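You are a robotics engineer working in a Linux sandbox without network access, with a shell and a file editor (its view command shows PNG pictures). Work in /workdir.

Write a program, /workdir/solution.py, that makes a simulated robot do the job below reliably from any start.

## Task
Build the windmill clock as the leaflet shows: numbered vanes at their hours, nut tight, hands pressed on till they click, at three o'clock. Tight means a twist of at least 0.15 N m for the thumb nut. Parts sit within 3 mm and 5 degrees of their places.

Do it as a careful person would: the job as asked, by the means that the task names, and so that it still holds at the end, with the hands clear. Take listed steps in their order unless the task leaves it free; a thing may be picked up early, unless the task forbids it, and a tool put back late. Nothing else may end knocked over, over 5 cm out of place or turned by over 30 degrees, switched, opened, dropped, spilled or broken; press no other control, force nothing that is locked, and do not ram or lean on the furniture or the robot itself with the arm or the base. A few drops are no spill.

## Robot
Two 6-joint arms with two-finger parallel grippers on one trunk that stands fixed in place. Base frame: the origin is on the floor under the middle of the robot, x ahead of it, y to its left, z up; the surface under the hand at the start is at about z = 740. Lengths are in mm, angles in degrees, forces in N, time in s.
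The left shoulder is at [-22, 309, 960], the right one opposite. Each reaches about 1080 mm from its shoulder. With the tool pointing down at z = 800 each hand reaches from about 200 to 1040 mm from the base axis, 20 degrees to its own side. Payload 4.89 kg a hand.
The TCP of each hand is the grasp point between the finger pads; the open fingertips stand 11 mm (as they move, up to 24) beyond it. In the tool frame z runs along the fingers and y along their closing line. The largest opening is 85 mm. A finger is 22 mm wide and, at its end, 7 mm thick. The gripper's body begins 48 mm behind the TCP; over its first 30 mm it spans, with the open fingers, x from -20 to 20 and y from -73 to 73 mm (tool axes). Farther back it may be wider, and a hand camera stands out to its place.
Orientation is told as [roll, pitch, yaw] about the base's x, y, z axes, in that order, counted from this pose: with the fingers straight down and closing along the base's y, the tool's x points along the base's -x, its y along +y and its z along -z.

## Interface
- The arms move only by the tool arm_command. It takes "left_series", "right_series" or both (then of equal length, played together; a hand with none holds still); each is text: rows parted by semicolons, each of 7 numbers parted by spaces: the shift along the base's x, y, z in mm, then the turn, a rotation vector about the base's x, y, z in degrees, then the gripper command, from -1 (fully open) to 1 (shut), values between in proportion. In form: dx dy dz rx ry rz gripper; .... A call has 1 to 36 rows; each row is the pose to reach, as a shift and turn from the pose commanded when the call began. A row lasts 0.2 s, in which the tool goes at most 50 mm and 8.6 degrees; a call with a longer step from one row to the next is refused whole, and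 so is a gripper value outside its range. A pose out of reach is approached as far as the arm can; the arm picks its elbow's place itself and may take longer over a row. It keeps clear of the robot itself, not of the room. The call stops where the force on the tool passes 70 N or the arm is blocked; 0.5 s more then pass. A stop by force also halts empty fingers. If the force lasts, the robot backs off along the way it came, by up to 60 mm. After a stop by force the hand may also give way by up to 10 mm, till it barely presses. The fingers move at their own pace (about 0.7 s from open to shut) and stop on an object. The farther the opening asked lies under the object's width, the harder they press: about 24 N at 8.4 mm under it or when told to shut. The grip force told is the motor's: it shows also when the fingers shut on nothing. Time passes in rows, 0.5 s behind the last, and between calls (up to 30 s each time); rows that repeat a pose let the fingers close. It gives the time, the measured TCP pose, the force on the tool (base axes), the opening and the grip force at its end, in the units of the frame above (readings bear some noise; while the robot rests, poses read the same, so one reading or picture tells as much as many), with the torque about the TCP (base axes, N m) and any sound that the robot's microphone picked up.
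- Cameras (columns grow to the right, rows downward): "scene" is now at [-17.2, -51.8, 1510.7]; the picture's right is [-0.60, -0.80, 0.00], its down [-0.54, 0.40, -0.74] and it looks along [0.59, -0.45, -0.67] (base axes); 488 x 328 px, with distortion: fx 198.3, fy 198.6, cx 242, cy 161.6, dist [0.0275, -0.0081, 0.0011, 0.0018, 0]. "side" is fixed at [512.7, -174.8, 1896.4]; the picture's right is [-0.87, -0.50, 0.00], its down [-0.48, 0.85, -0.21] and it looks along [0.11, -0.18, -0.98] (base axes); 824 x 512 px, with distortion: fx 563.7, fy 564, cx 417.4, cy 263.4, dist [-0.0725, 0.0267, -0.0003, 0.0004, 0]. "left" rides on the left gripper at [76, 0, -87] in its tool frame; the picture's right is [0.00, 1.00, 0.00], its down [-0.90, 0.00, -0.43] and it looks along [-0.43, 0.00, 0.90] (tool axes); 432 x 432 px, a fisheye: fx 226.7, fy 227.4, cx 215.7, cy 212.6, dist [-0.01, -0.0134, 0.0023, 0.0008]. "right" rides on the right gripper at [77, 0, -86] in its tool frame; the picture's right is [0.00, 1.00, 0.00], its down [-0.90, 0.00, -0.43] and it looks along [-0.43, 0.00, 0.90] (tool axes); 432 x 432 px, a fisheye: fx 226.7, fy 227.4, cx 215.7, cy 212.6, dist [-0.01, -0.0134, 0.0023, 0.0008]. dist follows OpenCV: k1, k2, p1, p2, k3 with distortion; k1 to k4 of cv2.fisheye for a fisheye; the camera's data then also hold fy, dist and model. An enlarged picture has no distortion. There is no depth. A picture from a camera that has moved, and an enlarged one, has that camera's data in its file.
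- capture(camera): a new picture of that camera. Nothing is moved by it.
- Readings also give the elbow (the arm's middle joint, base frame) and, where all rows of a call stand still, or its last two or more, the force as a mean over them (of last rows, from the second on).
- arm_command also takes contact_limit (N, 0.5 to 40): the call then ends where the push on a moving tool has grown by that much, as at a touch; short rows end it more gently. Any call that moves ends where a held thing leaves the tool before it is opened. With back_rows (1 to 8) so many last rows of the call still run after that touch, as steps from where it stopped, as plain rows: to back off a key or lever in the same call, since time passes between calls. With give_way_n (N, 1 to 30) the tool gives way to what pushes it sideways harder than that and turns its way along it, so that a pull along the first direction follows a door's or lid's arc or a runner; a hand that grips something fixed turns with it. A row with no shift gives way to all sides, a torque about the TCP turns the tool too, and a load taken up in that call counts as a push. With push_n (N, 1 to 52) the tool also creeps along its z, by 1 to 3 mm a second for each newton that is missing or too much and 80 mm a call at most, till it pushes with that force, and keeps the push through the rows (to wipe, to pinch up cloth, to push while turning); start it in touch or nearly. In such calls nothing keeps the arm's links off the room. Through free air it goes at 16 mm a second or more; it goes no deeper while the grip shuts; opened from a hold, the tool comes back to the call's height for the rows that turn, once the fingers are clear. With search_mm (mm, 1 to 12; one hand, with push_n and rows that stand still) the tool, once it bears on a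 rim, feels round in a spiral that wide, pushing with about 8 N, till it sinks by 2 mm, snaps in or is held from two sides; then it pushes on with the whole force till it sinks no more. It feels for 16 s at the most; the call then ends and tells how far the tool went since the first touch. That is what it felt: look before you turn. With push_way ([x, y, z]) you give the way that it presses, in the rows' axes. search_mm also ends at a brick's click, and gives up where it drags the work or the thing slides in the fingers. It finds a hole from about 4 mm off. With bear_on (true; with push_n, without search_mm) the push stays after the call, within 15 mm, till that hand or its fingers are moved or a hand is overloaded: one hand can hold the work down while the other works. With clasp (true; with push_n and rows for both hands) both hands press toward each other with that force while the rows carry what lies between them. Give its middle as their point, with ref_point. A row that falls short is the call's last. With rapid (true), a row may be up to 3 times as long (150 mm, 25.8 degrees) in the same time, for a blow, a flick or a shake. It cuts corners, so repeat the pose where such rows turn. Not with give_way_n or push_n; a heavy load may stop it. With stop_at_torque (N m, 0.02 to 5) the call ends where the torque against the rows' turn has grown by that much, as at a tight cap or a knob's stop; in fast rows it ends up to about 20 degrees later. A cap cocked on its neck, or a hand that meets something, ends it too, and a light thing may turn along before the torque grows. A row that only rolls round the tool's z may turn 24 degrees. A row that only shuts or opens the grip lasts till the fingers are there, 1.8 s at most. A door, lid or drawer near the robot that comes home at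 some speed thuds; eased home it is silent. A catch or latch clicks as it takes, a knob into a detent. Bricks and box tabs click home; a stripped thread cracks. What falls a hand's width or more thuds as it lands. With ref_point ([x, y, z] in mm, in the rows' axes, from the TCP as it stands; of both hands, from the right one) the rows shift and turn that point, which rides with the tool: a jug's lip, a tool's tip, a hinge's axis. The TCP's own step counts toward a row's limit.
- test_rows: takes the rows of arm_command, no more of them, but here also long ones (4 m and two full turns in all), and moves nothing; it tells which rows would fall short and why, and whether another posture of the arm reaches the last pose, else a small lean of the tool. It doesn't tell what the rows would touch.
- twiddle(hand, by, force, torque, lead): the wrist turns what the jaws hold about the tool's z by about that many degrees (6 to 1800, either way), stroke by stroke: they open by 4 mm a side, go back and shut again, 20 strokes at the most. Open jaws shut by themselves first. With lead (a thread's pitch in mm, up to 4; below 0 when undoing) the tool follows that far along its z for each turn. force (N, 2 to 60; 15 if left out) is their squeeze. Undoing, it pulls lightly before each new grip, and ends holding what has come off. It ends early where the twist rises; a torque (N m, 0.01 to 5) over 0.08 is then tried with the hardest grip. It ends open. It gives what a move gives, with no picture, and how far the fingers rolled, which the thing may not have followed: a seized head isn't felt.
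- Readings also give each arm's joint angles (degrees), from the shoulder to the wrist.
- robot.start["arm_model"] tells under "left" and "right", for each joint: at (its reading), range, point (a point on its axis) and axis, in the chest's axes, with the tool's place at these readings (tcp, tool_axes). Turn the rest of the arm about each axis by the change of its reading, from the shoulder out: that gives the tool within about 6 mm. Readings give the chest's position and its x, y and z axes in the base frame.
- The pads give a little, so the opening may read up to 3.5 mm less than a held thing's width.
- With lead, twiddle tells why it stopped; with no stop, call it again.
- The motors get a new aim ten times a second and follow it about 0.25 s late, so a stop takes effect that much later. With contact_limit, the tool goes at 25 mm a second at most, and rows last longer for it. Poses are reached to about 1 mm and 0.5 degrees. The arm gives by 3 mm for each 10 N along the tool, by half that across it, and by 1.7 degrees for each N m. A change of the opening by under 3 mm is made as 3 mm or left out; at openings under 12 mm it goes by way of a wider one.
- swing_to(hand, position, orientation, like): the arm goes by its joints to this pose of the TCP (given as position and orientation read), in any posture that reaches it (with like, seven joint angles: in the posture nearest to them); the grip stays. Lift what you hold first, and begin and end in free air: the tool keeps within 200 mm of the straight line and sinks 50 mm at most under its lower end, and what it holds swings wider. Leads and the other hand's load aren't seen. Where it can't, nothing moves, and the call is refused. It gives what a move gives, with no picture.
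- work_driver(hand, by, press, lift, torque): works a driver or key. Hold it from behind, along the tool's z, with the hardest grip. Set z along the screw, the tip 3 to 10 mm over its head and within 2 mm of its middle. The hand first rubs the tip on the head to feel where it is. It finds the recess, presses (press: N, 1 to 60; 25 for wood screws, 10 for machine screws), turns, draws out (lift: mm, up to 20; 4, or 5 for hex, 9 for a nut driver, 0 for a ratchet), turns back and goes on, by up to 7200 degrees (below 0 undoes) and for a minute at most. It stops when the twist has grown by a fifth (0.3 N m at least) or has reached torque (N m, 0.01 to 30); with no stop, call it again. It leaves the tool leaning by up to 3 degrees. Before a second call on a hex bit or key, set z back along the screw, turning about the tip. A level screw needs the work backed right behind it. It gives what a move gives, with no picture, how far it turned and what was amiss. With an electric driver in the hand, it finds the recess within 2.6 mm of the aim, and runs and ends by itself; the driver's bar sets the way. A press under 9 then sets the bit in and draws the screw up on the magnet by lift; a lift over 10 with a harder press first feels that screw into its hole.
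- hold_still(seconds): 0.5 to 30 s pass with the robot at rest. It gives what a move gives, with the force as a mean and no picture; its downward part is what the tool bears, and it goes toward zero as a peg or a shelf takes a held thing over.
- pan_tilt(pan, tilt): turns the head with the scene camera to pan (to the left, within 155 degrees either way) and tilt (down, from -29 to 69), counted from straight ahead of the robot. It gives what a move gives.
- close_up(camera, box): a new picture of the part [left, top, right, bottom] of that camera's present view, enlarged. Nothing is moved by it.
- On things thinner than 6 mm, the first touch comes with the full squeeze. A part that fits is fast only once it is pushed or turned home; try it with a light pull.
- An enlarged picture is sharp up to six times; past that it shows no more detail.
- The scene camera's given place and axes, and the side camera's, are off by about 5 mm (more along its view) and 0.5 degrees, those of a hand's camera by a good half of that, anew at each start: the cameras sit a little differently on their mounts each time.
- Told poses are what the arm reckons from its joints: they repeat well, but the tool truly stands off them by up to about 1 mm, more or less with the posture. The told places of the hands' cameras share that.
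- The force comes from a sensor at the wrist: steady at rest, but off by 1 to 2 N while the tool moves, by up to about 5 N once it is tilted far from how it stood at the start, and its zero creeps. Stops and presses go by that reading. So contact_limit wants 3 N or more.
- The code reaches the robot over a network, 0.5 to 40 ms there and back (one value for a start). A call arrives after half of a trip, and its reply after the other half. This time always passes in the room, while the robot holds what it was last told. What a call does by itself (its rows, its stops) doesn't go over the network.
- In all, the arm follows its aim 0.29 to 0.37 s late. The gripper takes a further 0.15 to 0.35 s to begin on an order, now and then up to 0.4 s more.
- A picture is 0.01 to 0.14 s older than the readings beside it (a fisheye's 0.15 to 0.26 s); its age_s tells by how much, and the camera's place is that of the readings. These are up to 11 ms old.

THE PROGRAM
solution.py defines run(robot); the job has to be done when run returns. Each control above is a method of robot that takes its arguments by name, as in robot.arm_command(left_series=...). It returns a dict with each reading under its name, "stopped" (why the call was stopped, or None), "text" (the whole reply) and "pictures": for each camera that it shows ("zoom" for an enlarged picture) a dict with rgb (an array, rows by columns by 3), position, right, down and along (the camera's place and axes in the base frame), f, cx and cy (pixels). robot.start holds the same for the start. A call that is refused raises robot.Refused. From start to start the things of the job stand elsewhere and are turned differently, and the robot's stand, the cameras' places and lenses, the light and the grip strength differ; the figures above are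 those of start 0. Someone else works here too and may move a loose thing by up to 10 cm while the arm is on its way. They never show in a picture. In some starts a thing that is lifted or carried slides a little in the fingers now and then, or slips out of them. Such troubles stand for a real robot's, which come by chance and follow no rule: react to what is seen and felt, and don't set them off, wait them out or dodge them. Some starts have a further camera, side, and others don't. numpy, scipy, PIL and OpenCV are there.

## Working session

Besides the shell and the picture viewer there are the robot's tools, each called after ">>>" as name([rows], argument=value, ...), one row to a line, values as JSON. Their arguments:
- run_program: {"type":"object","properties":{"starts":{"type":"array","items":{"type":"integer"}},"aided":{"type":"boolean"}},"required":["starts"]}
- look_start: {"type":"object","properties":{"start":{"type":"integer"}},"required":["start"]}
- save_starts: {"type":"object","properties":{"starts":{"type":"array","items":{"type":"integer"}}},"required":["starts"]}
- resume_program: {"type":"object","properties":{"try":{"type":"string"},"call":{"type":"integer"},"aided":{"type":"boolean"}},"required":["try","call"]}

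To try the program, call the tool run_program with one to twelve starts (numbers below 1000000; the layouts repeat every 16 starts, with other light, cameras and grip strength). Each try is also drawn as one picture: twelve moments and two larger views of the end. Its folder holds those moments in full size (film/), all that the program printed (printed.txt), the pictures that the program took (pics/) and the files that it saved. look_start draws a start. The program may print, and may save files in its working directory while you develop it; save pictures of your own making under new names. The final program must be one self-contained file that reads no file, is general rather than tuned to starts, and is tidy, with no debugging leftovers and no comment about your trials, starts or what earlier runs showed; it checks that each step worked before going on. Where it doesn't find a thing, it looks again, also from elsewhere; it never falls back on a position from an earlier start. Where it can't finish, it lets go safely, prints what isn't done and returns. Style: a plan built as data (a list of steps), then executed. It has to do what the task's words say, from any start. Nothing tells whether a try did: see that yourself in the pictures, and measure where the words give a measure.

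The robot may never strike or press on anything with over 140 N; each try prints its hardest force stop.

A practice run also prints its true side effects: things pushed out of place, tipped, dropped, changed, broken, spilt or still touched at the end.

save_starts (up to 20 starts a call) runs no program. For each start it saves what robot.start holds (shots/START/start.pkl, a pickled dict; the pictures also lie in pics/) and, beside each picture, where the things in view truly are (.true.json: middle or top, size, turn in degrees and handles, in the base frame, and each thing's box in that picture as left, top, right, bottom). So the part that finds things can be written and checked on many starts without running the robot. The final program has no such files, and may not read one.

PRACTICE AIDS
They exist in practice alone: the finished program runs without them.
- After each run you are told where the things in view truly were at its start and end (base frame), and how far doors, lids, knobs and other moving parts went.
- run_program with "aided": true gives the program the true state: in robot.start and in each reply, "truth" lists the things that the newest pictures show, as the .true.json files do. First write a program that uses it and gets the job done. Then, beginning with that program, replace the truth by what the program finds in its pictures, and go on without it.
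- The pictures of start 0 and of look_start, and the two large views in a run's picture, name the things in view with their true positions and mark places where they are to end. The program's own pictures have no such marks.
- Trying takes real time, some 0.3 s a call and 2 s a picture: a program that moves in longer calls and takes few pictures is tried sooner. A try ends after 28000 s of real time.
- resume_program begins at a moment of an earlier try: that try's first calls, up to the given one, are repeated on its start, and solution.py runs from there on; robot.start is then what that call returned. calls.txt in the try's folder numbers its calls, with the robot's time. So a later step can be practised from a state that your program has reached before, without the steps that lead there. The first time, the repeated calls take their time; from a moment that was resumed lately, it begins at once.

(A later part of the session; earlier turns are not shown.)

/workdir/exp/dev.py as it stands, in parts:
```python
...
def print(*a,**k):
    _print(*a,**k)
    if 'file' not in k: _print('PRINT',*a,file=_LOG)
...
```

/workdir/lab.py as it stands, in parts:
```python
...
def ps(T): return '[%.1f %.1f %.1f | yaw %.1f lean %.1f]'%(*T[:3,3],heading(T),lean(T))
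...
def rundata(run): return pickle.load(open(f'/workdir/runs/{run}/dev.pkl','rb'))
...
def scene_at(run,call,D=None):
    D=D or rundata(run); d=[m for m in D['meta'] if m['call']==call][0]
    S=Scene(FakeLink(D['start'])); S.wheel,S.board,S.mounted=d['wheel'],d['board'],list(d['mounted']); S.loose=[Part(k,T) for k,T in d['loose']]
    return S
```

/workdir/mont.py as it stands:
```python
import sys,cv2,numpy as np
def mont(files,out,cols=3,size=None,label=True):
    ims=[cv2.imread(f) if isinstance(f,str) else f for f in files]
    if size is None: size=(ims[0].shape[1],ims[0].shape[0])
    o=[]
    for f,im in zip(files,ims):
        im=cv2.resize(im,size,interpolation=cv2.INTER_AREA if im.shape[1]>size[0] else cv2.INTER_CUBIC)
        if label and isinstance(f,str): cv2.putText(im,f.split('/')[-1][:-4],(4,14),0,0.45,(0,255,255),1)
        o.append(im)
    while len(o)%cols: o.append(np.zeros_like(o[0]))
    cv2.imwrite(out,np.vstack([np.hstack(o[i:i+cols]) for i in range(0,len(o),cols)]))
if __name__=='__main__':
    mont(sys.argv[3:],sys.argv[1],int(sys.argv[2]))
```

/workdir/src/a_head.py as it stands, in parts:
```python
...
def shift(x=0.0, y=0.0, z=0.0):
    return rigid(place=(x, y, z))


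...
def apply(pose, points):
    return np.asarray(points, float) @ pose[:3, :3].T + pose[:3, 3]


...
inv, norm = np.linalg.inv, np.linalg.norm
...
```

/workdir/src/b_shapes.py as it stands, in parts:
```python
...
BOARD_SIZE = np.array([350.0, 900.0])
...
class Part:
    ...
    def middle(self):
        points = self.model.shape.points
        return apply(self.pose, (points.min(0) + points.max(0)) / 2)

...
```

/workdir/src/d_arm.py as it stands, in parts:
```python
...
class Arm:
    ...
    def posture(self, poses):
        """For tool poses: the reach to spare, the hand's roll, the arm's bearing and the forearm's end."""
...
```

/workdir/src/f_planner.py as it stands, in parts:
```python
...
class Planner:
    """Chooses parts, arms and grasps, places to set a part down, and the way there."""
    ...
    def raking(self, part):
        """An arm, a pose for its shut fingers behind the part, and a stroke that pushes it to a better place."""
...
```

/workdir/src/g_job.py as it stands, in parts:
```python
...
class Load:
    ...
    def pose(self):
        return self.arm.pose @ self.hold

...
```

```bash
cd /workdir; cat src/f_*.py
```

```text
# ---------------------------------------------------------------- how to hold and where to put

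RELEASE = 9            # the fingers open by this much to let a part go


def rake_slant(facing, pitch):
    """A cost and a pose for shut fingers that push along x: they ride up on what they overhang."""
    overhang = abs(pitch * np.cos(np.radians(facing)))
    tips = level(-0.2 * overhang, 0, 0, facing) @ tilted_tool(0, pitch)
    return 1.5 * overhang + 5 * bool(facing % 90), tips @ shift(11 * np.sign(pitch), 0, -fingertip(0))


RAKES = [rake_slant(facing, pitch) for facing in range(0, 360, 15) for pitch in range(-48, 49, 6)]


def cheapest(costs, allowed):
    """The index of the least finite cost that is allowed, or None."""
    for flat in np.argsort(costs, axis=None)[:np.isfinite(costs).sum()]:
        index = np.unravel_index(flat, costs.shape)
        if allowed(*index):
            return index
    return None


class Planner:
    """Chooses parts, arms and grasps, places to set a part down, and the way there."""

    RELAY = 70.0       # the cost of setting a part down on its way and taking it anew
    LIFT = 35.0

    def __init__(self, scene):
        self.scene = scene
        self.failures = []     # tool poses at which a grasp went wrong
        self.slips = 0         # how often in a row a load was lost: slanting grasps are shunned the more

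    def obstacles(self, but=()):
        scene = self.scene
        frame = apply(scene.wheel, np.vstack([FRAME.surface, (0, 0, SPINDLE_TOP)]))
        return np.vstack([frame] + [part.surface for part in scene.seated + scene.loose if part not in but])

    def efforts(self, tools, lift):
        """What the tool poses cost each arm; infinite if they, or the poses lift higher, are out of reach."""
        return np.array([np.where(arm.reaches(shift(z=lift) @ tools), self.scene.strain(arm, tools), np.inf)
                         for arm in self.scene.arms]) + 0.2 * lean(tools)

    def penalties(self, tools):
        """A cost for poses much like those that have been tried in vain."""
        return sum(12 * (norm((tools - failed)[..., :3, :] * (40, 40, 40, 1), axis=(-2, -1)) < 14)
                   for failed in self.failures)

    def is_clear(self, tool, widths, obstacles):
        """Whether the hand keeps off the obstacles and the ground at these openings."""
        obstacles = np.vstack([obstacles, apply(shift(z=-1.3) @ self.scene.board, BOARD.points)])
        near = apply(inv(tool), obstacles[norm(obstacles - tool[:3, 3], axis=1) < 170])
        return (CAMERA_HOUSING.clearance(near) > 8
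                and self.scene.heights(apply(tool, CAMERA_HOUSING.points), 10).min() > 15
                and all(self.scene.heights(apply(tool, gripper(width).points), 1.5).min() > -0.3
                        and gripper(width).clearance(near) > 1.0 for width in widths))

    def seats(self, kind, hour):
        """The poses in which the part is at its place."""
        return np.array([self.scene.wheel @ seat(kind, hour) @ turn(z=yaw)
                         for yaw in range(0, 360, MODELS[kind].symmetry)])

    def seating(self, kind, hour, tools):
        """The tool poses at the seats for these tools in the part's frame, and their costs by arm."""
        poses = self.seats(kind, hour)[:, None] @ tools
        costs = self.efforts(poses, MODELS[kind].rise)
        return poses, np.where(lean(poses) <= MODELS[kind].most_lean, costs, np.inf)

    def choose(self, kind, hour):
        """The part, arm and grasp that are best for this place, and whether they do without a relay."""
        scene, model = self.scene, MODELS[kind]
        parts = [part for part in scene.loose if part.kind == kind]
        parts = [part for part in parts if scene.on_wheel(part)] or parts
        picks = np.array([part.pose for part in parts])[:, None] @ model.tools
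        puts, put_costs = self.seating(kind, hour, model.tools)
        costs = self.efforts(picks, self.LIFT) + model.costs + self.slips * lean(model.tools)
        costs += np.array([6 * (arm is not scene.working) for arm in scene.arms])[:, None, None]
        costs += np.array([0.02 * norm(part.middle - puts[0, 0, :3, 3]) + 100 * (part.score < 0.65)
                           for part in parts])[:, None]
        costs += self.penalties(picks)
        costs = costs[:, :, None] + np.insert(put_costs, len(puts), self.RELAY, axis=1)[:, None]
        obstacles = [self.obstacles(but=[part]) for part in parts]

        @functools.lru_cache(None)
        def can_pick(p, g):
            return self.is_clear(picks[p, g], (model.grasps[g].width, model.grasps[g].opening), obstacles[p])

        def allowed(_, p, s, g):
            width = model.grasps[g].width
            return can_pick(p, g) and (s == len(puts) or self.is_clear(puts[s, g], [width + RELEASE], obstacles[p]))

        choice = cheapest(costs, allowed)
        if choice is None:
            return parts[0], None, None, False
        a, p, s, g = choice
        return parts[p], scene.arms[a], model.grasps[g], s < len(puts)

    def prospect(self, part, push):
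        """What it costs to push a part this far: it should end in the open, near an arm and well on the board.

        It has to miss the wheel and, if it lies off the board, the board's edge, at which it would jam.
        """
        scene, obstacles, bounds = self.scene, self.obstacles(but=[part]), -20
        if part.middle[2] < scene.board[2, 3] - 2.5:
            obstacles, bounds = np.vstack([obstacles, apply(scene.board, BOARD.surface)]), (-20, 55)
        path = part.surface + np.multiply.outer((0, 0.33, 0.67, 1), push)[:, None]
        radii, places = scene.from_spindle(path), np.array([part.middle, part.middle + push])
        before, after = abs(apply(inv(scene.board), places)[:, :2]) - BOARD_SIZE / 2
        far = (np.min([norm((places - arm.base)[:, :2], axis=1) for arm in scene.arms], axis=0) - 850).clip(0)
        if (radii.min() < min(radii[0] - 1, (RIM_RADIUS if scene.on_wheel(part) else DIAL_RADIUS) + 10)
                or (after > np.maximum(before + 3, bounds)).any() or before.max() > max(after.max() + 3, 0)
                or far[1] > max(far[0] + 5, 60)):
            return np.inf
        room = KDTree(obstacles[:, :2]).query(path[1:, :, :2], distance_upper_bound=20)[0].clip(0, 20)
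        return ((20 - room).mean(1) @ (5, 5, 15) + norm((after + 100).clip(0)) + far[1]
                + 2 * max(DIAL_RADIUS + 10 - radii[-1], 0))

    def stands_behind(self, part, way):
        """Poses for shut fingers that are to push the part this way, at its middle or at an end, and their costs."""
        tall = part.model.shape.points[part.model.shape.points[:, 2] > 4]
        for x, cost in ((tall[:, 0].mean(), 0), (0.8 * tall[:, 0].min(), 30), (0.8 * tall[:, 0].max(), 30)):
            frame = level(*apply(part.pose, (x, 0, 0))[:2], 0, way)
            outline = apply(inv(frame) @ part.pose, tall)
            rear, _, top = min(outline[abs(outline[:, 1]) < 12], key=lambda point: point[0])
            for extra, slant in RAKES:
                tool = frame @ shift(rear - 17) @ slant
                tips = apply(tool, gripper(0).points)
                rise = 1.5 + max(-self.scene.heights(tips, 2).min(), part.points[:, 2].min() - tips[:, 2].min())
                if tips[:, 2].min() + rise < top - 3:
                    yield shift(z=rise) @ tool, cost + extra

    def raking(self, part):
        """An arm, a pose for its shut fingers behind the part, and a stroke that pushes it to a better place."""
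        scene, options = self.scene, []
        for way in heading(scene.board) + np.arange(0, 360, 15):
            along = turn(z=way)[:3, 0]
            prospects = {length: self.prospect(part, (length - 8) * along) for length in (125, 70, 35)}
            if min(prospects.values()) < np.inf:
                options += [(tool, length * along, cost + prospect) for tool, cost in self.stands_behind(part, way)
                            for length, prospect in prospects.items()]
        if not options:
            raise Trouble(f"the {part.kind} cannot be pushed anywhere")
        tools, strokes, costs = map(np.array, zip(*options))
        ends = np.array([shift(*stroke) @ tool for tool, stroke in zip(tools, strokes)])
        costs = costs + self.efforts(tools, self.LIFT) + self.efforts(ends, self.LIFT) + self.penalties(tools)
        obstacles = self.obstacles()
        fixed = np.vstack([self.obstacles(but=scene.loose), apply(scene.board, BOARD.points)])

        def free_share(k):
            """How much of a stroke the fingers make before they would meet the clock or the board's edge."""
            ahead = (shift(*strokes[k] * count / 16) @ tools[k] for count in range(1, 17))
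            clear = (gripper(0).clearance(apply(inv(tool), fixed)) > 0.5 for tool in ahead)
            return sum(itertools.takewhile(bool, clear)) / 16

        choice = cheapest(costs, lambda _, k: self.is_clear(tools[k], [0], obstacles) and free_share(k) > 0.5)
        if choice is None:
            raise Trouble(f"the {part.kind} lies out of reach")
        a, k = choice
        return scene.arms[a], tools[k], free_share(k) * strokes[k]

    def way_out(self, part):
        """The shift that draws a part out from under the vanes' ends, which it would lift off."""
        wheel = self.scene.wheel
        nearest = min((part.points - wheel[:3, 3])[:, :2], key=norm)
        covered = self.scene.clock.at(wheel).hides(around(part.points, 4), part.middle + (0, 0, 1e4)).any()
        return unit(nearest) * (DIAL_RADIUS + 8 - norm(nearest)) * (covered and norm(nearest) > RIM_RADIUS - 2)

    def working_place(self):
        """Where the frame is to stand, well on the board, so that a nearly upright hand reaches every seat."""
        scene, firm = self.scene, VANE_MODEL.tools[VANE_MODEL.costs < 3]
        tools = np.array([shift(z=VANE_MODEL.rise) @ seat("plain", hour) @ firm for hour in range(1, 12)])
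        place, nearer = scene.wheel, shift(*unit(scene.wheel[:3, 3] * (-1, -1, 0)) * 4)
        while (not np.any([arm.reaches(place @ tools, 22) for arm in scene.arms], axis=(0, 2)).all()
               and scene.heights(place[:3, 3], -85) < BOARD_THICKNESS / 2):
            place = nearer @ place
        return place

    def handle(self, place):
        """An arm and a grasp to slide the frame to this place: on the rim's near side, or on a vane's end there."""
        scene, obstacles = self.scene, self.obstacles()
        options = [Grasp(0, turn(z=angle) @ level(109.7, 0, 6 + fingertip(16), yaw) @ DOWN, 16, 34)
                   for angle in range(0, 360, 15) for yaw in (90, -90)]
        options += [grasp._replace(tool=seat(kind, hour) @ grasp.tool) for kind, hour in scene.mounted
                    if MODELS[kind] is VANE_MODEL for grasp in vane_grasps(42) if lean(grasp.tool) < 1]
        tools = np.array([grasp.tool for grasp in options])
        costs = self.efforts(scene.wheel @ tools, self.LIFT) + self.efforts(place @ tools, self.LIFT)
        costs += [grasp.cost + 0.5 * norm((place @ grasp.tool)[:2, 3]) for grasp in options]
        costs += np.array([3 * (arm is not scene.working) for arm in scene.arms])[:, None]
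        choice = cheapest(costs, lambda _, k: self.is_clear(scene.wheel @ tools[k], [options[k].opening], obstacles))
        if choice is None:
            raise Trouble("the frame cannot be grasped")
        return scene.arms[choice[0]], options[choice[1]]

    def best_seat(self, load):
        """The seat that the arm comes to most easily with its load."""
        _, costs = self.seating(load.kind, load.hour, inv(load.hold)[None])
        seats = self.seats(load.kind, load.hour)
        turns = [abs(wrapped(heading(each) - heading(load.pose))) for each in seats]
        return seats[np.argmin(costs[self.scene.arms.index(load.arm), :, 0].clip(0, 1e3) + 0.02 * np.array(turns))]

    def onward(self, kind, hour, spots):
        """What it costs at best to take a part from each of these spots to its seat."""
        model, obstacles = MODELS[kind], self.obstacles()
        puts, costs = self.seating(kind, hour, model.tools)
        best = np.full(len(spots), 2 * self.RELAY)
        for a, by_seat in enumerate(costs + model.costs):
            seats, least = by_seat.argmin(0), by_seat.min(0)
            usable = (g for g in np.argsort(least) if least[g] < self.RELAY
                      and self.is_clear(puts[seats[g], g], [model.grasps[g].width + RELEASE], obstacles))
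            for g in itertools.islice(usable, 12):
                best = np.minimum(best, least[g] + self.efforts(spots @ model.tools[g], self.LIFT)[a])
        return best

    def free_spot(self, load):
        """A free place on the board where the load can be set down, and taken anew for its seat."""
        scene, model, tool = self.scene, MODELS[load.kind], load.stance @ inv(load.hold)
        middle = Part(load.kind, np.eye(4)).middle * (1, 1, 0)
        spots = np.array([level(x, y, 0, yaw) @ shift(*-middle) for x in range(-140, 141, 20)
                          for y in range(-420, 421, 20) for yaw in range(0, 360, 30)])
        outlines = model.shape.points[::4] @ spots[:, :2, :3].transpose(0, 2, 1) + spots[:, None, :2, 3]
        costs = self.efforts(scene.board @ spots @ tool, self.LIFT)[scene.arms.index(load.arm)]
        usable = np.isfinite(costs) & (abs(outlines) < BOARD_SIZE / 2 - 8).all(axis=(1, 2))
        width, obstacles = round(load.arm.width), self.obstacles()
        tree = KDTree(apply(inv(scene.board), obstacles)[:, :2])
        room = tree.query(outlines[usable], distance_upper_bound=30)[0].min(1).clip(0, 30)
        on_wheel = norm(outlines[usable] - (inv(scene.board) @ scene.wheel)[:2, 3], axis=-1).min(1) < DIAL_RADIUS + 12
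        costs = costs[usable] + 2 * (30 - room) + 150 * on_wheel
        spots, costs = scene.board @ spots[usable][room > 8], costs[room > 8]
        costs += sum(0.02 * norm(spots[:, :3, 3] - pose[:3, 3], axis=1) for pose in (load.pose, scene.wheel))
        choice = cheapest(costs + self.onward(load.kind, load.hour, spots),
                          lambda k: self.is_clear(spots[k] @ tool, [width + RELEASE], obstacles))
        if choice is None:
            raise Trouble(f"there is no room to set the {load.kind} down")
        return spots[choice]

    def route(self, load, target):
        """Tool poses up to the target that keep the load low, yet clear of all that it passes over."""
        arm, obstacles = load.arm, self.obstacles()
        tree = KDTree(obstacles[:, :2])
        moving = np.vstack([apply(load.hold, MODELS[load.kind].shape.points[::2]),
                            gripper(round(arm.width)).points[::2], CAMERA_HOUSING.points])
        line, lifts = arm.way(arm.aim, target, 25), []
        for pose in line:
            points = apply(pose, moving)
            floors = [obstacles[near, 2].max(initial=self.scene.board[2, 3] + 10)
                      for near in tree.query_ball_point(points[:, :2], 26)]
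            lifts.append(pose[2, 3] + max((np.array(floors) + 9 - points[:, 2]).max(), 0))
        heights = [max(lifts[max(k - 1, 0):k + 2]) for k in range(len(line))]
        return [arm.within_reach(shift(z=z - pose[2, 3]) @ pose) for pose, z in zip(line, heights)] + [target]
```

```bash
cd /workdir; cat src/d_*.py; cat lab.py
```

```text
# ---------------------------------------------------------------- arms

Posture = namedtuple("Posture", "spare roll bearing forearm")


class Arm:
    """One arm: its reach, its straight moves, its gripper and its camera."""

    WRIST_LIMIT = 166.0    # the last joint is kept this near the middle of its range
    SPARE_REACH = 9.0
    FOLDED = 180.0         # the forearm's end comes no nearer to the shoulder
    LOWEST_WRIST = TABLE + 120

    def __init__(self, link, side):
        self.link, self.side = link, side
        model = link.robot.start["arm_model"][side]
        joints = np.array(model["point"]) + link.reading["chest position"]
        across = np.array(model["axis"][1])
        flat = joints - np.outer(joints @ across, across)
        self.base = joints[0]
        self.offset = np.dot(joints[6] - joints[0], across)
        self.length = norm(flat[3] - flat[1]) + norm(flat[4] - flat[3])
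        self.knuckle = norm((flat[6] - flat[5])[:2])
        self.hand_length = model["point"][5][2] - model["tcp"][2]
        self.camera = Camera(link.robot, side)
        self.aim = self.pose
        self.opening = FULL_OPENING
        self.lens = inv(self.pose) @ told_place(self.camera.native)
        self.calibrated = False

    def read(self, name):
        return self.link.reading[f"{self.side}_{name}"]

    @property
    def pose(self):
        spin = Rotation.from_euler("xyz", self.read("orientation"), degrees=True).as_matrix()
        return self.camera.datum @ rigid(spin, self.read("position")) @ DOWN

    @property
    def width(self):
        return self.read("width")

    def posture(self, poses):
        """For tool poses: the reach to spare, the hand's roll, the arm's bearing and the forearm's end."""
        along, camera_side = poses[..., :3, 2], poses[..., :3, 0]
        wrist = poses[..., :3, 3] - self.hand_length * along - self.base
        radius = np.maximum(norm(wrist[..., :2], axis=-1), abs(self.offset) + 1)
        bearing = np.arctan2(wrist[..., 1], wrist[..., 0]) - np.arcsin(self.offset / radius)
        across = np.stack([-np.sin(bearing), np.cos(bearing), 0 * bearing], -1)
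        outward = unit(np.cross(along, across))
        knuckle = wrist - self.knuckle * outward - self.offset * across
        stretch = norm(knuckle, axis=-1)
        roll = np.arctan2((np.cross(outward, camera_side) * along).sum(-1),
                          -(outward * camera_side).sum(-1))
        height = np.minimum(wrist[..., 2], knuckle[..., 2]) + self.base[2]
        spare = np.min([self.length - stretch, stretch - self.FOLDED, height - self.LOWEST_WRIST], axis=0)
        return Posture(spare, np.degrees(roll), np.degrees(bearing), knuckle + self.base)

    def reaches(self, poses, spare=SPARE_REACH, wrist=WRIST_LIMIT):
        posture = self.posture(poses)
        return (posture.spare >= spare) & (abs(posture.roll) <= wrist)

    def line(self, start, end, step=45.0):
        """Poses from start to end, a row apart; the wrist turns the way that its range allows."""
        def split(pose):
            axis = np.cross([0, 0, -1], pose[:3, 2])
            tilt, posture = unit(axis) * lean(pose), self.posture(pose)
            return tilt, heading(turn(*-tilt) @ pose @ DOWN), posture.roll + posture.bearing

        (tilt0, yaw0, round0), (tilt1, yaw1, round1) = split(start), split(end)
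        spin = round1 - round0 + wrapped(yaw1 - yaw0 - (round1 - round0))
        travel = end[:3, 3] - start[:3, 3]
        count = 1 + int(max(norm(travel) / step, np.hypot(spin, norm(tilt1 - tilt0)) / 7.8))
        return [shift(*(start[:3, 3] + s * travel)) @ turn(*(tilt0 + s * (tilt1 - tilt0)))
                @ turn(z=yaw0 + s * spin) @ DOWN for s in np.arange(1, count + 1) / count]

    def follow(self, poses, **options):
        """Goes through the poses, one a row. Returns why it stopped early, or None."""
        poses = list(poses) + [poses[-1]]
        command = 1 - 2 * np.clip(self.opening / FULL_OPENING, 0, 1)
        while poses:
            rows = [difference(pose, self.aim) for pose in poses[:36]]
            rows = list(itertools.takewhile(lambda row: norm(row[3:]) < 150, rows))
            text = "; ".join(" ".join(f"{v:.3f}" for v in (*row, command)) for row in rows)
            stopped = self.link.call("arm_command", **{f"{self.side}_series": text}, **options)
            done, poses = poses[:len(rows)], poses[len(rows):]
            if stopped:
                passed = [nudged(start, s * difference(end, start))
                          for start, end in zip([self.aim] + done, done) for s in np.linspace(0, 1, 17)]
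                nearest = min(passed, key=lambda pose: norm(difference(pose, self.pose)))
                self.aim = nearest if "row's line" in stopped else self.pose
                return stopped
            off = difference(self.pose, done[-1])
            fell_short = norm(off[:3]) > 6 + 0.7 * norm(self.read("wrist_force")) or norm(off[3:]) > 3
            self.aim = self.pose if fell_short else done[-1]
            if fell_short and poses:
                return "the arm fell short"
        return None

    def move(self, *targets, step=45.0, **options):
        poses = [self.aim]
        for target in targets:
            if abs(difference(target, poses[-1])).max() > 0.05:
                poses += self.line(poses[-1], target, step)
        return self.follow(poses[1:] or poses, **options)

    def within_reach(self, pose):
        """The pose, drawn toward the arm's base or pushed away from it as far as needed."""
        stretch = norm(self.posture(pose).forearm - self.base)
        excess = stretch - stretch.clip(self.FOLDED, self.length - self.SPARE_REACH / 2)
        return shift(*unit((self.base - pose[:3, 3]) * (1, 1, 0)) * 1.2 * excess) @ pose

    def way(self, start, end, step=45.0):
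        """Poses along a line from start to end, which bends where it would leave the arm's reach."""
        return [self.within_reach(pose) for pose in [start] + self.line(start, end, step)]

    def travel(self, pose, height):
        """Up to this height at least, across and down to the pose."""
        height = max(height, min(self.aim[2, 3], pose[2, 3]))
        above = [self.within_reach(shift(z=max(height - p[2, 3], 0)) @ p) for p in (self.aim, pose)]
        if self.move(*self.way(*above), pose):
            raise Trouble(f"the {self.side} arm met something on its way")

    def set_opening(self, opening):
        self.opening = opening
        command = 1 - 2 * np.clip(opening / FULL_OPENING, 0, 1)
        self.link.call("arm_command", **{f"{self.side}_series": f"0 0 0 0 0 0 {command:.3f}"})

    def picture(self, points=None):
        if self.link.last != "hold_still":
            self.link.call("hold_still", seconds=0.5)
            if norm(difference(self.pose, self.aim)[:3]) > 1.5 + 0.55 * norm(self.read("wrist_force")):
                self.aim = self.pose       # at rest and unloaded, the tool stands where it is aimed
        return self.camera.picture(self.pose @ self.lens, points, gripper(round(self.width)).at(self.pose))


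class Link:
    """The robot's controls, with the newest readings and what has been heard."""

    def __init__(self, robot):
        self.robot, self.reading, self.last, self.heard = robot, robot.start, None, ""

    @property
    def clicked(self):
        return "snap" in self.heard or "click" in self.heard

    def call(self, control, **arguments):
        try:
            self.reading = getattr(self.robot, control)(**arguments)
        except self.robot.Refused as refusal:
            raise Trouble(f"{control} was refused: {refusal}") from None
        self.last = control
        self.heard += f" {self.reading.get('heard') or ''}"
        return self.reading["stopped"]
import pickle,json,time,glob,sys
from mont import mont
def load(*names):
    g={}
    exec(compile(''.join(open(f'/workdir/src/{n}.py').read() for n in names),'sol','exec'),g); return g
globals().update({k:v for k,v in load('a_head','b_shapes','c_vision').items() if not k.startswith('__')})
class Cam:
    def __init__(s,mount=np.eye(4),datum=np.eye(4)): s.mount=mount; s.datum=datum
def pic(d,cam):
    hand=gripper(d['width']).at(d['tool']) if 'tool' in d else Shape()
    p=Picture(d,cam,hand); p.rgb=d['rgb']; return p
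def overlay(p,items,k=2,others=Shape()):
    im=cv2.resize(p.rgb[:,:,::-1],None,fx=k,fy=k,interpolation=cv2.INTER_CUBIC)
    for shape,pose in items:
        P,_=shape.edges(apply(inv(pose),p.place[:3,3])); P=apply(pose,P); P=P[p.shows(P)&~others.hides(P,p.place[:3,3])]
        for u in p.project(P): cv2.circle(im,(int((u[0]*k+(k-1)/2)*16),int((u[1]*k+(k-1)/2)*16)),14,(0,255,0),-1,cv2.LINE_AA,4)
    return im
def ps(T): return '[%.1f %.1f %.1f | yaw %.1f lean %.1f]'%(*T[:3,3],heading(T),lean(T))
G=load('a_head','b_shapes','c_vision','d_arm','e_scene','f_planner','g_job'); globals().update({k:v for k,v in G.items() if not k.startswith('__')})
class FakeRobot:
    def __init__(s,n): s.start=pickle.load(open(f'/workdir/shots/{n%16}/start.pkl','rb'))
def truth(n):
    T={}
    for f in glob.glob(f'/workdir/shots/{n%16}/pics/*.true.json'):
        for t in json.load(open(f))['things']: T[(t['name'],tuple(t['centre']))]=t
    return list(T.values())
NAMES={'plain vane':'plain','number three vane':'III','number six vane':'VI','number nine vane':'IX','hub cover':'cover','thumb nut':'nut','hour hand':'hour hand','minute hand':'minute hand'}
def rundata(run): return pickle.load(open(f'/workdir/runs/{run}/dev.pkl','rb'))
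def runpic(run,call,D=None):
    D=D or rundata(run); d=dict([m for m in D['meta'] if m['call']==call][0])
    files=sorted(glob.glob(f'/workdir/runs/{run}/pics/*_zoom.png'),key=lambda f:int(f.split('/')[-1].split('_')[0]))[-len(D['meta']):]
    d['rgb']=cv2.imread(files[[m['call'] for m in D['meta']].index(call)])[:,:,::-1].copy()
    p=pic(d,Cam(d.get('mount',np.eye(4)),d.get('datum',np.eye(4)))); p.d=d; return p
def clock_of(mounted): return FRAME+joined(MODELS[k].shape.at(seat(k,h)) for k,h in mounted)
def sheet(ims,cols=3,size=520,out='/workdir/tmp/a.png'):
    ims=[cv2.copyMakeBorder(cv2.resize(i,None,fx=size/max(i.shape[:2]),fy=size/max(i.shape[:2]),interpolation=cv2.INTER_AREA),0,size,0,size,0)[:size,:size] for i in ims]
    ims+=[0*ims[0]]*(-len(ims)%cols)
    cv2.imwrite(out,np.vstack([np.hstack(ims[k:k+cols]) for k in range(0,len(ims),cols)]))
def auto(p,k=2):
    d=p.d; items=[]; others=Shape()
    if d.get('load'): items.append((MODELS[d['load'][0]].shape,d['tool']@d['load'][1])); others=items[0][0].at(items[0][1])
    im=overlay(p,items+[(MODELS[k_].shape,T) for k_,T in d['loose']],k)
    im2=overlay(p,[(clock_of(d['mounted']),d['wheel'])],k,others)
    m=(im2[...,1]>200)&(im2[...,0]<80)&(im2[...,2]<80); im[m]=(255,255,0)
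    return im
class FakeLink:
    def __init__(s,start): s.robot=type('R',(),{'start':start})(); s.reading=start
def scene_at(run,call,D=None):
    D=D or rundata(run); d=[m for m in D['meta'] if m['call']==call][0]
    S=Scene(FakeLink(D['start'])); S.wheel,S.board,S.mounted=d['wheel'],d['board'],list(d['mounted']); S.loose=[Part(k,T) for k,T in d['loose']]
    return S
```

```bash
cd /workdir; cat src/g_*.py
```

```text
# ---------------------------------------------------------------- the work

class Load:
    """A part in an arm's fingers, meant for this hour; hold is its pose in the tool frame."""

    def __init__(self, arm, kind, hour, hold):
        self.arm, self.kind, self.hour, self.hold, self.width = arm, kind, hour, hold, arm.width

    @property
    def pose(self):
        return self.arm.pose @ self.hold

    @property
    def stance(self):
        """The part's pose as it first touches flat ground, with the fingertips level."""
        tool = inv(self.hold)
        closing = tool[:3, 1]
        levelled = turn(*unit(np.cross((0, 0, 1), closing)) * np.degrees(np.arcsin(closing[2])))
        points = np.vstack([MODELS[self.kind].shape.points, apply(tool, gripper(round(self.width)).points)])
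        return shift(z=-apply(levelled, points)[:, 2].min()) @ levelled

    @property
    def is_lost(self):
        return self.arm.width < 0.55 * self.width


class Job:
    """The steps of the plan and the moves that they are made of."""

    TRIES = 7
    STANDOFF = 45.0    # the hand looks at a part from this far before its grasp
    BEARING = 4.5      # aiming this much too low makes the arm press with about 9 N
    TIGHT = 0.15       # N m
    FIRM_PUSH = 32.0   # N

    def __init__(self, robot):
        self.link = Link(robot)
        self.scene = Scene(self.link)
        self.planner = Planner(self.scene)
        self.load = None
        self.home = None           # where the frame stood at first
        self.todo = set(range(len(PLAN)))
        self.fastened = False      # once the nut has been turned, nothing under it is taken off again

    # ------------------------------------------------------------ taking and carrying

    def approach(self, kind, hour):
        """Brings open fingers over a part of this kind, until it is seen to lie as was thought."""
        for leeway in (2.5, 2.5, 2.5, 3.5, 4.5, 5.5):
            self.scene.find(kind)
            part, arm, grasp, direct = self.planner.choose(kind, hour)
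            if grasp is None:
                part = self.scene.inspect(part)
                if part and self.planner.choose(kind, hour)[2] is None:
                    self.rake(part)
                continue
            if not arm.calibrated:
                self.scene.calibrate(arm)
            arm.opening = grasp.opening
            self.scene.travel(arm, arm.within_reach(part.pose @ grasp.tool @ shift(z=-self.STANDOFF)))
            seen = self.scene.examine(part, arm)
            if seen is None:
                self.planner.failures.append(part.pose @ grasp.tool)
            elif seen.kind == kind and abs(difference(seen.pose, part.pose)).max() < leeway:
                return seen, arm, grasp, direct
        raise Trouble(f"the {kind} is not seen well enough to be grasped")

    def rake(self, part):
        """Pushes a part that cannot be grasped where it lies to a better place, with shut fingers."""
        try:
            arm, tool, stroke = self.planner.raking(part)
        finally:
            self.scene.lose(part)
        arm.opening = 0
        self.scene.travel(arm, tool @ shift(z=-30))
        self.planner.failures.append(tool)
        if not arm.move(tool, step=4, contact_limit=5):
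            arm.move(shift(*stroke) @ tool, step=5, contact_limit=5)
        arm.move(shift(*-3 * unit(stroke)) @ arm.aim, arm.aim @ shift(z=-35))
        if self.scene.on_wheel(part):
            self.scene.find_wheel()

    def take(self, kind, hour):
        """Picks up a part of this kind. Tells whether the grasp is fit for its seat."""
        part, arm, grasp, direct = self.approach(kind, hour)
        tool = part.pose @ grasp.tool
        arm.move(tool @ shift(z=-24))
        arm.move(tool, step=5, contact_limit=7)
        short = difference(arm.pose, tool)[:3]
        if norm(short) < 3 and short[2] < 1.3:
            arm.set_opening(0)
        if abs(arm.width - grasp.width) > 4:
            self.planner.failures.append(tool)
            self.scene.leads.append(part.middle)
            arm.set_opening(grasp.opening)
            arm.move(arm.within_reach(tool @ shift(z=-self.STANDOFF)))
            raise Trouble(f"the fingers did not get hold of the {kind}")
        self.scene.loose.remove(part)
        self.load = Load(arm, kind, hour, inv(arm.pose) @ part.pose)
        way_out = self.planner.way_out(part)
        if way_out.any():
            arm.move(arm.within_reach(shift(*way_out, 1) @ arm.aim), step=5, contact_limit=8)
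        return direct

    def carry(self, pose):
        """Brings the load to this pose."""
        load = self.load
        stopped = load.arm.move(*self.planner.route(load, pose @ inv(load.hold)))
        if stopped:
            self.link.call("hold_still", seconds=1)      # fingers that have lost their load go on shutting
        if load.is_lost:
            raise Trouble(f"the {load.kind} slipped out of the fingers")
        if stopped or norm((load.pose - pose)[:3, 3]) > 15:
            self.scene.park(load.arm)      # the next try sets out from the open
            raise Trouble(f"the {load.kind} was held up on its way")

    def measure_load(self, also=np.empty((0, 3))):
        """Finds how the load sits in the fingers. Returns the picture, which also shows these points."""
        load, shape = self.load, MODELS[self.load.kind].shape
        points = apply(load.pose, shape.points)
        pictures = [load.arm.picture(np.vstack([around(points, 8), also]))]
        match = fit(shape, load.pose, pictures, FLAT, 5)
        if match.score < 0.8:
            slid = [load.arm.pose @ shift(x, 0, z) @ turn(y=pitch) @ load.hold
                    for x in (0, -8, 8) for z in (0, 4) for pitch in (0, -12, 12)]
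            slid += [load.pose @ turn(z=yaw) for yaw in range(-12, 13, 3) if yaw]
            other = best_of(fit(shape, guess, pictures, FREE, 5) for guess in slid)
            match = other if other.score > match.score + 0.1 else match
        if match.score < 0.45:
            raise Trouble(f"the {load.kind} is not seen in the fingers")
        load.hold = inv(load.arm.pose) @ match.pose
        return pictures

    def let_go(self):
        """Opens the fingers and draws back. Returns the part as it should lie now."""
        load, self.load = self.load, None
        part, arm = Part(load.kind, load.pose), load.arm
        self.planner.slips = self.planner.slips + 1 if load.is_lost else 0
        arm.set_opening(max(arm.width, load.width) + RELEASE)
        arm.move(arm.aim @ shift(z=-15), arm.within_reach(arm.aim @ shift(z=-self.STANDOFF)))
        return part

    def set_down(self):
        """Lays the load on a free place of the board."""
        load, spot = self.load, self.planner.free_spot(self.load)
        self.carry(shift(z=18) @ spot @ load.stance)
        load.arm.move(shift(z=-6) @ spot @ load.stance @ inv(load.hold), step=3, contact_limit=4)
        self.let_go()
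        self.scene.loose.append(Part(load.kind, spot))

    def slide_frame(self, place, leeway):
        """Slides the frame along the board to this place, unless it stands within the leeway of it."""
        scene = self.scene
        if scene.from_spindle(place[None, :3, 3]) > leeway:
            arm, grasp = self.planner.handle(place)
            tool, arm.opening = scene.wheel @ grasp.tool, grasp.opening
            scene.travel(arm, shift(z=35) @ tool)
            if not arm.move(tool, step=5, contact_limit=7):
                arm.set_opening(0)
                arm.move(place @ grasp.tool, step=4, contact_limit=20)
                arm.set_opening(grasp.opening)
            arm.move(shift(z=35) @ arm.aim)
            scene.find_wheel()
        if scene.from_spindle(place[None, :3, 3]) > leeway:
            raise Trouble("the frame did not come along")

    # ------------------------------------------------------------ seating

    def clear_wheel(self, but):
        """Takes loose parts of other kinds off the wheel, the highest first."""
        self.scene.follow_leads()
        for part in sorted(self.scene.loose, key=lambda part: -part.middle[2]):
            if part.kind != but and self.scene.on_wheel(part):
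                self.take(part.kind, 12)
                self.set_down()

    def bring(self, kind, hour):
        """Fetches a part and lines it up over its seat. Returns the seat in the wheel's frame."""
        self.clear_wheel(but=kind)
        for _ in range(4):
            if self.take(kind, hour):
                goal = inv(self.scene.wheel) @ self.planner.best_seat(self.load)
                self.carry(self.scene.wheel @ shift(z=MODELS[kind].rise) @ goal)
                self.line_up(goal)
                return goal
            self.set_down()
        raise Trouble(f"the {kind} cannot be brought to its place")

    def measure_both(self):
        """Takes the poses of the load and of the wheel under it from one picture."""
        pictures = self.measure_load(box(self.scene.wheel @ shift(z=20), 60, 60, 0))
        self.scene.track_wheel(pictures, MODELS[self.load.kind].shape.at(self.load.pose))

    def line_up(self, goal):
        """Holds the load right over its seat."""
        load, model = self.load, MODELS[self.load.kind]
        for _ in range(4):
            self.measure_both()
            tool = self.scene.wheel @ shift(z=model.rise) @ goal @ inv(load.hold)
            if not load.arm.reaches(tool, 2, 174) or lean(tool) > model.most_lean + 4:
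                raise Trouble(f"the {load.kind} sits askew in the fingers")
            if abs(difference(tool, load.arm.pose)).max() < 1.5:
                return
            load.arm.move(tool)
        raise Trouble(f"the {load.kind} does not stay in line with its place")

    def settle(self, goal, leeway):
        """Lowers the load to within the leeway of its seat.

        Where it catches, it is lowered once more; a round part then feels for the spindle.
        Failing that, it is lifted and lined up anew. Once it has sunk past a catch, the leeway is wider,
        for it may have slid down in the fingers.
        """
        load, arm, model = self.load, self.load.arm, MODELS[self.load.kind]
        for _ in range(3):
            seated, heights = self.scene.wheel @ goal, []
            tool = seated @ inv(load.hold)
            for feel in (False, False, model is not VANE_MODEL):
                if feel:
                    arm.follow([arm.aim], push_n=9, push_way=[0, 0, -1], search_mm=3)
                else:
                    arm.move(shift(z=arm.pose[2, 3] - tool[2, 3] - 1) @ tool, shift(z=-1.5) @ tool,
                             step=3, contact_limit=9)
                if load.is_lost:
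                    raise Trouble(f"the {load.kind} slipped out of the fingers")
                heights.append(load.pose[2, 3] - seated[2, 3])
                if heights[-1] < leeway + 3 * (heights[0] - heights[-1] > 4.5):
                    return
            arm.move(shift(z=model.rise) @ tool)
            self.line_up(goal)
        raise Trouble(f"the {load.kind} does not go down on its place")

    def look_at_seat(self, arm, part):
        """Returns a picture of the part on the wheel, and takes the wheel's pose from it."""
        scene = self.scene
        pictures = [arm.picture(np.vstack([around(part.points, 10), box(scene.wheel @ shift(z=20), 70, 70, 0)]))]
        scene.track_wheel(pictures, part.model.shape.at(part.pose))
        return pictures

    def release(self, rise=0.0):
        """Lets go of the load and checks that it sits on its seat, or by rise above it."""
        scene, arm, hour = self.scene, self.load.arm, self.load.hour
        part = self.let_go()
        scene.loose.append(part)
        if not scene.is_seated(part.kind, hour, self.look_at_seat(arm, part), rise):
            raise Trouble(f"the {part.kind} does not sit on its place")

    # ------------------------------------------------------------ turning and pressing

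    def wring(self, arm, grip, twist):
        """Grips the nut, bears down so that the frame cannot turn along, twists and opens again."""
        arm.move(grip)
        unloaded = arm.read("torque")[2]
        arm.set_opening(0)
        try:
            if abs(arm.width - 26.5) > 3:
                raise Trouble("the fingers did not get hold of the nut")
            arm.move(shift(z=-self.BEARING) @ grip, step=2.5)
            return twist(arm, unloaded)
        finally:
            arm.move(shift(z=self.BEARING) @ arm.aim)
            arm.set_opening(38)

    def run_down(self, arm, _):
        """Turns the nut as far as the wrist goes. Tells whether it met its seat."""
        return arm.move(shift(z=-THREAD_PITCH * 300 / 360) @ arm.aim @ turn(z=300), stop_at_torque=0.15)

    def nip_up(self, arm, unloaded):
        """Turns the nut by degrees until it is well tight. Returns the twist that it has borne."""
        twists = [0, 0]
        while twists[-2] < 2 * self.TIGHT - 0.04 and len(twists) < 18:
            arm.move(arm.aim @ turn(z=3))
            twists = sorted(twists + [arm.read("torque")[2] - unloaded])
        return twists[-2]

    def point(self, goal):
        """Turns the clock hand that rests on the spindle until it points at its hour."""
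        load = self.load
        for _ in range(4):
            self.measure_both()
            off, hub = wrapped(heading(self.scene.wheel @ goal) - heading(load.pose)), load.pose[:3, 3]
            if abs(off) < 0.8 or self.link.clicked:
                return
            load.arm.move(shift(*hub) @ turn(z=off) @ shift(*-hub) @ load.arm.aim)
        raise Trouble(f"the {load.kind} does not point at its hour")

    def push_home(self, arm):
        """Pushes straight down, harder and harder, until a click is heard or something gives."""
        start, floor = arm.aim, arm.pose[2, 3] - 3.5
        for depth in np.arange(2, 24, 2):
            if not self.link.clicked and arm.read("wrist_force")[2] < self.FIRM_PUSH and arm.pose[2, 3] > floor:
                arm.move(shift(z=-depth) @ start)
        arm.move(shift(z=arm.pose[2, 3] - start[2, 3]) @ start)

    def press_hub(self, arm, hand):
        """Presses a clock hand home with a fingertip on either side of the spindle."""
        arm.opening = 8
        tool = level(*hand.pose[:3, 3], heading(arm.aim @ DOWN)) @ shift(z=9.5 + fingertip(8)) @ DOWN
        arm.move(shift(z=20) @ tool)
        arm.move(shift(z=-2) @ tool, step=3, contact_limit=4)
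        self.push_home(arm)
        arm.move(arm.within_reach(shift(z=self.STANDOFF) @ tool))

    # ------------------------------------------------------------ the steps

    def look_round(self, *_):
        self.scene.spot_wheel()
        for station in self.scene.STATIONS[:2]:
            self.scene.survey(*station)
        self.home = self.scene.wheel

    def draw_frame_near(self, *_):
        self.slide_frame(self.planner.working_place(), 8)

    def set_vane(self, kind, hour):
        self.settle(self.bring(kind, hour), 6.0)
        self.release()
        self.scene.mount(kind, hour)

    def set_cover(self, kind, hour):
        self.settle(self.bring(kind, hour), 12.0)
        self.release()
        self.scene.mount(kind, hour)

    def start_nut(self, kind, hour):
        self.settle(self.bring(kind, hour), THREAD_LENGTH + 3)
        self.release(THREAD_LENGTH)

    def tighten_nut(self, kind, hour):
        scene = self.scene
        nut = Part(kind, scene.wheel @ seat(kind, hour))
        grip = nut.pose @ shift(z=2.8 + fingertip(26)) @ DOWN
        arm = max(scene.arms, key=lambda arm: (min(arm.posture(grip).spare, arm.SPARE_REACH), arm is scene.working))
        grip, arm.opening = grip @ turn(z=arm.posture(grip).roll - 155), 38
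        scene.travel(arm, shift(z=30) @ grip)
        twist, self.fastened = 0.0, True
        for _ in range(12):
            if twist < self.TIGHT + 0.04 and self.wring(arm, grip, self.run_down):
                twist = self.wring(arm, grip, self.nip_up)
        arm.move(arm.within_reach(shift(z=35) @ arm.aim))
        if twist < self.TIGHT + 0.04 or not scene.is_seated(kind, hour, self.look_at_seat(arm, nut)):
            raise Trouble("the nut is not tight on the cover")
        scene.mount(kind, hour)
        print(f"The nut is tight: it bore {twist:.2f} N m.")

    def press_hand(self, kind, hour):
        """A hand that has clicked is fast: from then on it is never lifted again."""
        goal = self.bring(kind, hour)
        arm, self.link.heard = self.load.arm, ""
        try:
            self.settle(goal, 3.0)
            self.point(goal)
            self.push_home(arm)
        except Trouble:
            if not self.link.clicked:
                raise
        if not self.link.clicked:
            self.release()
            self.press_hub(arm, Part(kind, self.scene.wheel @ goal))
        if not self.link.clicked:
            raise Trouble(f"the {kind} did not click")
        if self.load:
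            self.let_go()
        self.scene.mount(kind, hour)

    def put_frame_back(self, *_):
        self.slide_frame(self.home, 15)

    def check_parts(self, *_):
        """Looks the mounted parts over. One that has left its seat is to be set anew, as is what covers it."""
        scene = self.scene
        amiss, cover = scene.amiss(), ("cover", 12)
        if amiss and not self.fastened:
            anew = amiss + [cover, ("nut", 12)]
            if cover in scene.mounted:
                scene.loose.append(Part("cover", scene.wheel @ seat(*cover)))
            scene.mounted = [place for place in scene.mounted if place not in anew]
            self.todo |= {index for index, step in enumerate(PLAN) if step[1:] in anew}
            scene.leads.append(scene.wheel[:3, 3])
        if amiss:
            raise Trouble("not on their seats: " + ", ".join(f"{kind} at {hour}" for kind, hour in amiss))

    # ------------------------------------------------------------ going through the plan

    def free_hand(self):
        if self.load and self.load.is_lost:
            self.scene.leads.append(self.let_go().middle)
        elif self.load:
            self.set_down()

    def recover(self):
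        """Frees the hand after a step went wrong, and takes a fresh look at the clock."""
        self.free_hand()
        if self.scene.wheel is not None:
            self.scene.find_wheel()
            if not self.fastened:
                self.check_parts()

    def work(self):
        """Does the first step that is still to do, until none is left or one has failed too often."""
        failures, troubled = Counter(), False
        while self.todo and failures[min(self.todo)] < self.TRIES:
            index = min(self.todo)
            try:
                if troubled:
                    self.recover()
                self.perform(PLAN[index])
                self.todo.remove(index)
                troubled = False
            except SETBACKS as trouble:
                print(f"{describe(PLAN[index])}: {trouble}")
                failures[index] += 1
                troubled = True

    def perform(self, step):
        getattr(self, step.action)(step.kind, step.hour)

    def withdraw(self):
        """Lets go of what is still held and takes both hands clear of the work."""
        for move in (self.free_hand, *(functools.partial(self.scene.park, arm) for arm in self.scene.arms)):
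            try:
                move()
            except SETBACKS as trouble:
                print(f"withdrawing: {trouble}")


def describe(step):
    return step.action.replace("_", " ") + (f" ({step.kind} at {step.hour})" if step.kind else "")


def run(robot):
    job = Job(robot)
    job.work()
    job.withdraw()
    undone = [describe(PLAN[index]) for index in sorted(job.todo)]
    print("Not done: " + ", ".join(undone) if undone else "The clock is built.")
```

```bash
cd /workdir; cat > tmp/x.py <<'EOF'
from lab import *
for run in ('052_start240','052_start256','052_start288','052_start304','052_start272','052_start320'):
    D=rundata(run)
    ms=[m for m in D['meta'] if any(k=='plain' and T[0,3]>1000 for k,T in m['loose'])]
    m=ms[-1]
    S=scene_at(run,m['call'],D)
    print(run,m['call'],ps(S.wheel),ps(S.board),[a.base.round(1) for a in S.arms])
    part=[p for p in S.loose if p.kind=='plain' and p.pose[0,3]>1000][0]
    print('  ',ps(part.pose),part.middle.round(1), apply(inv(S.board),part.middle[None]).round(1), BOARD_SIZE/2)
    P=Planner(S)
    try:
        a,t,s=P.raking(part); print('   rake',a.side,ps(t),s.round(1),a.posture(t).spare,a.posture(shift(z=35)@t).spare)
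    except Trouble as e: print('   ',e)
EOF
python3 < tmp/x.py; ls runs/052_start240 runs/052_start240/film
```

```text
runs/052_start240:
calls.txt
dev.pkl
film
film.png
log.txt
pics
printed.txt
solution.py

runs/052_start240/film:
00_0s.png
01_21s.png
02_64s.png
03_82s.png
04_110s.png
05_133s.png
06_168s.png
07_202s.png
08_259s.png
09_305s.png
10_405s.png
11_461s.pngTraceback (most recent call last):
  File "<stdin>", line 4, in <module>
KeyError: 'loose'
```

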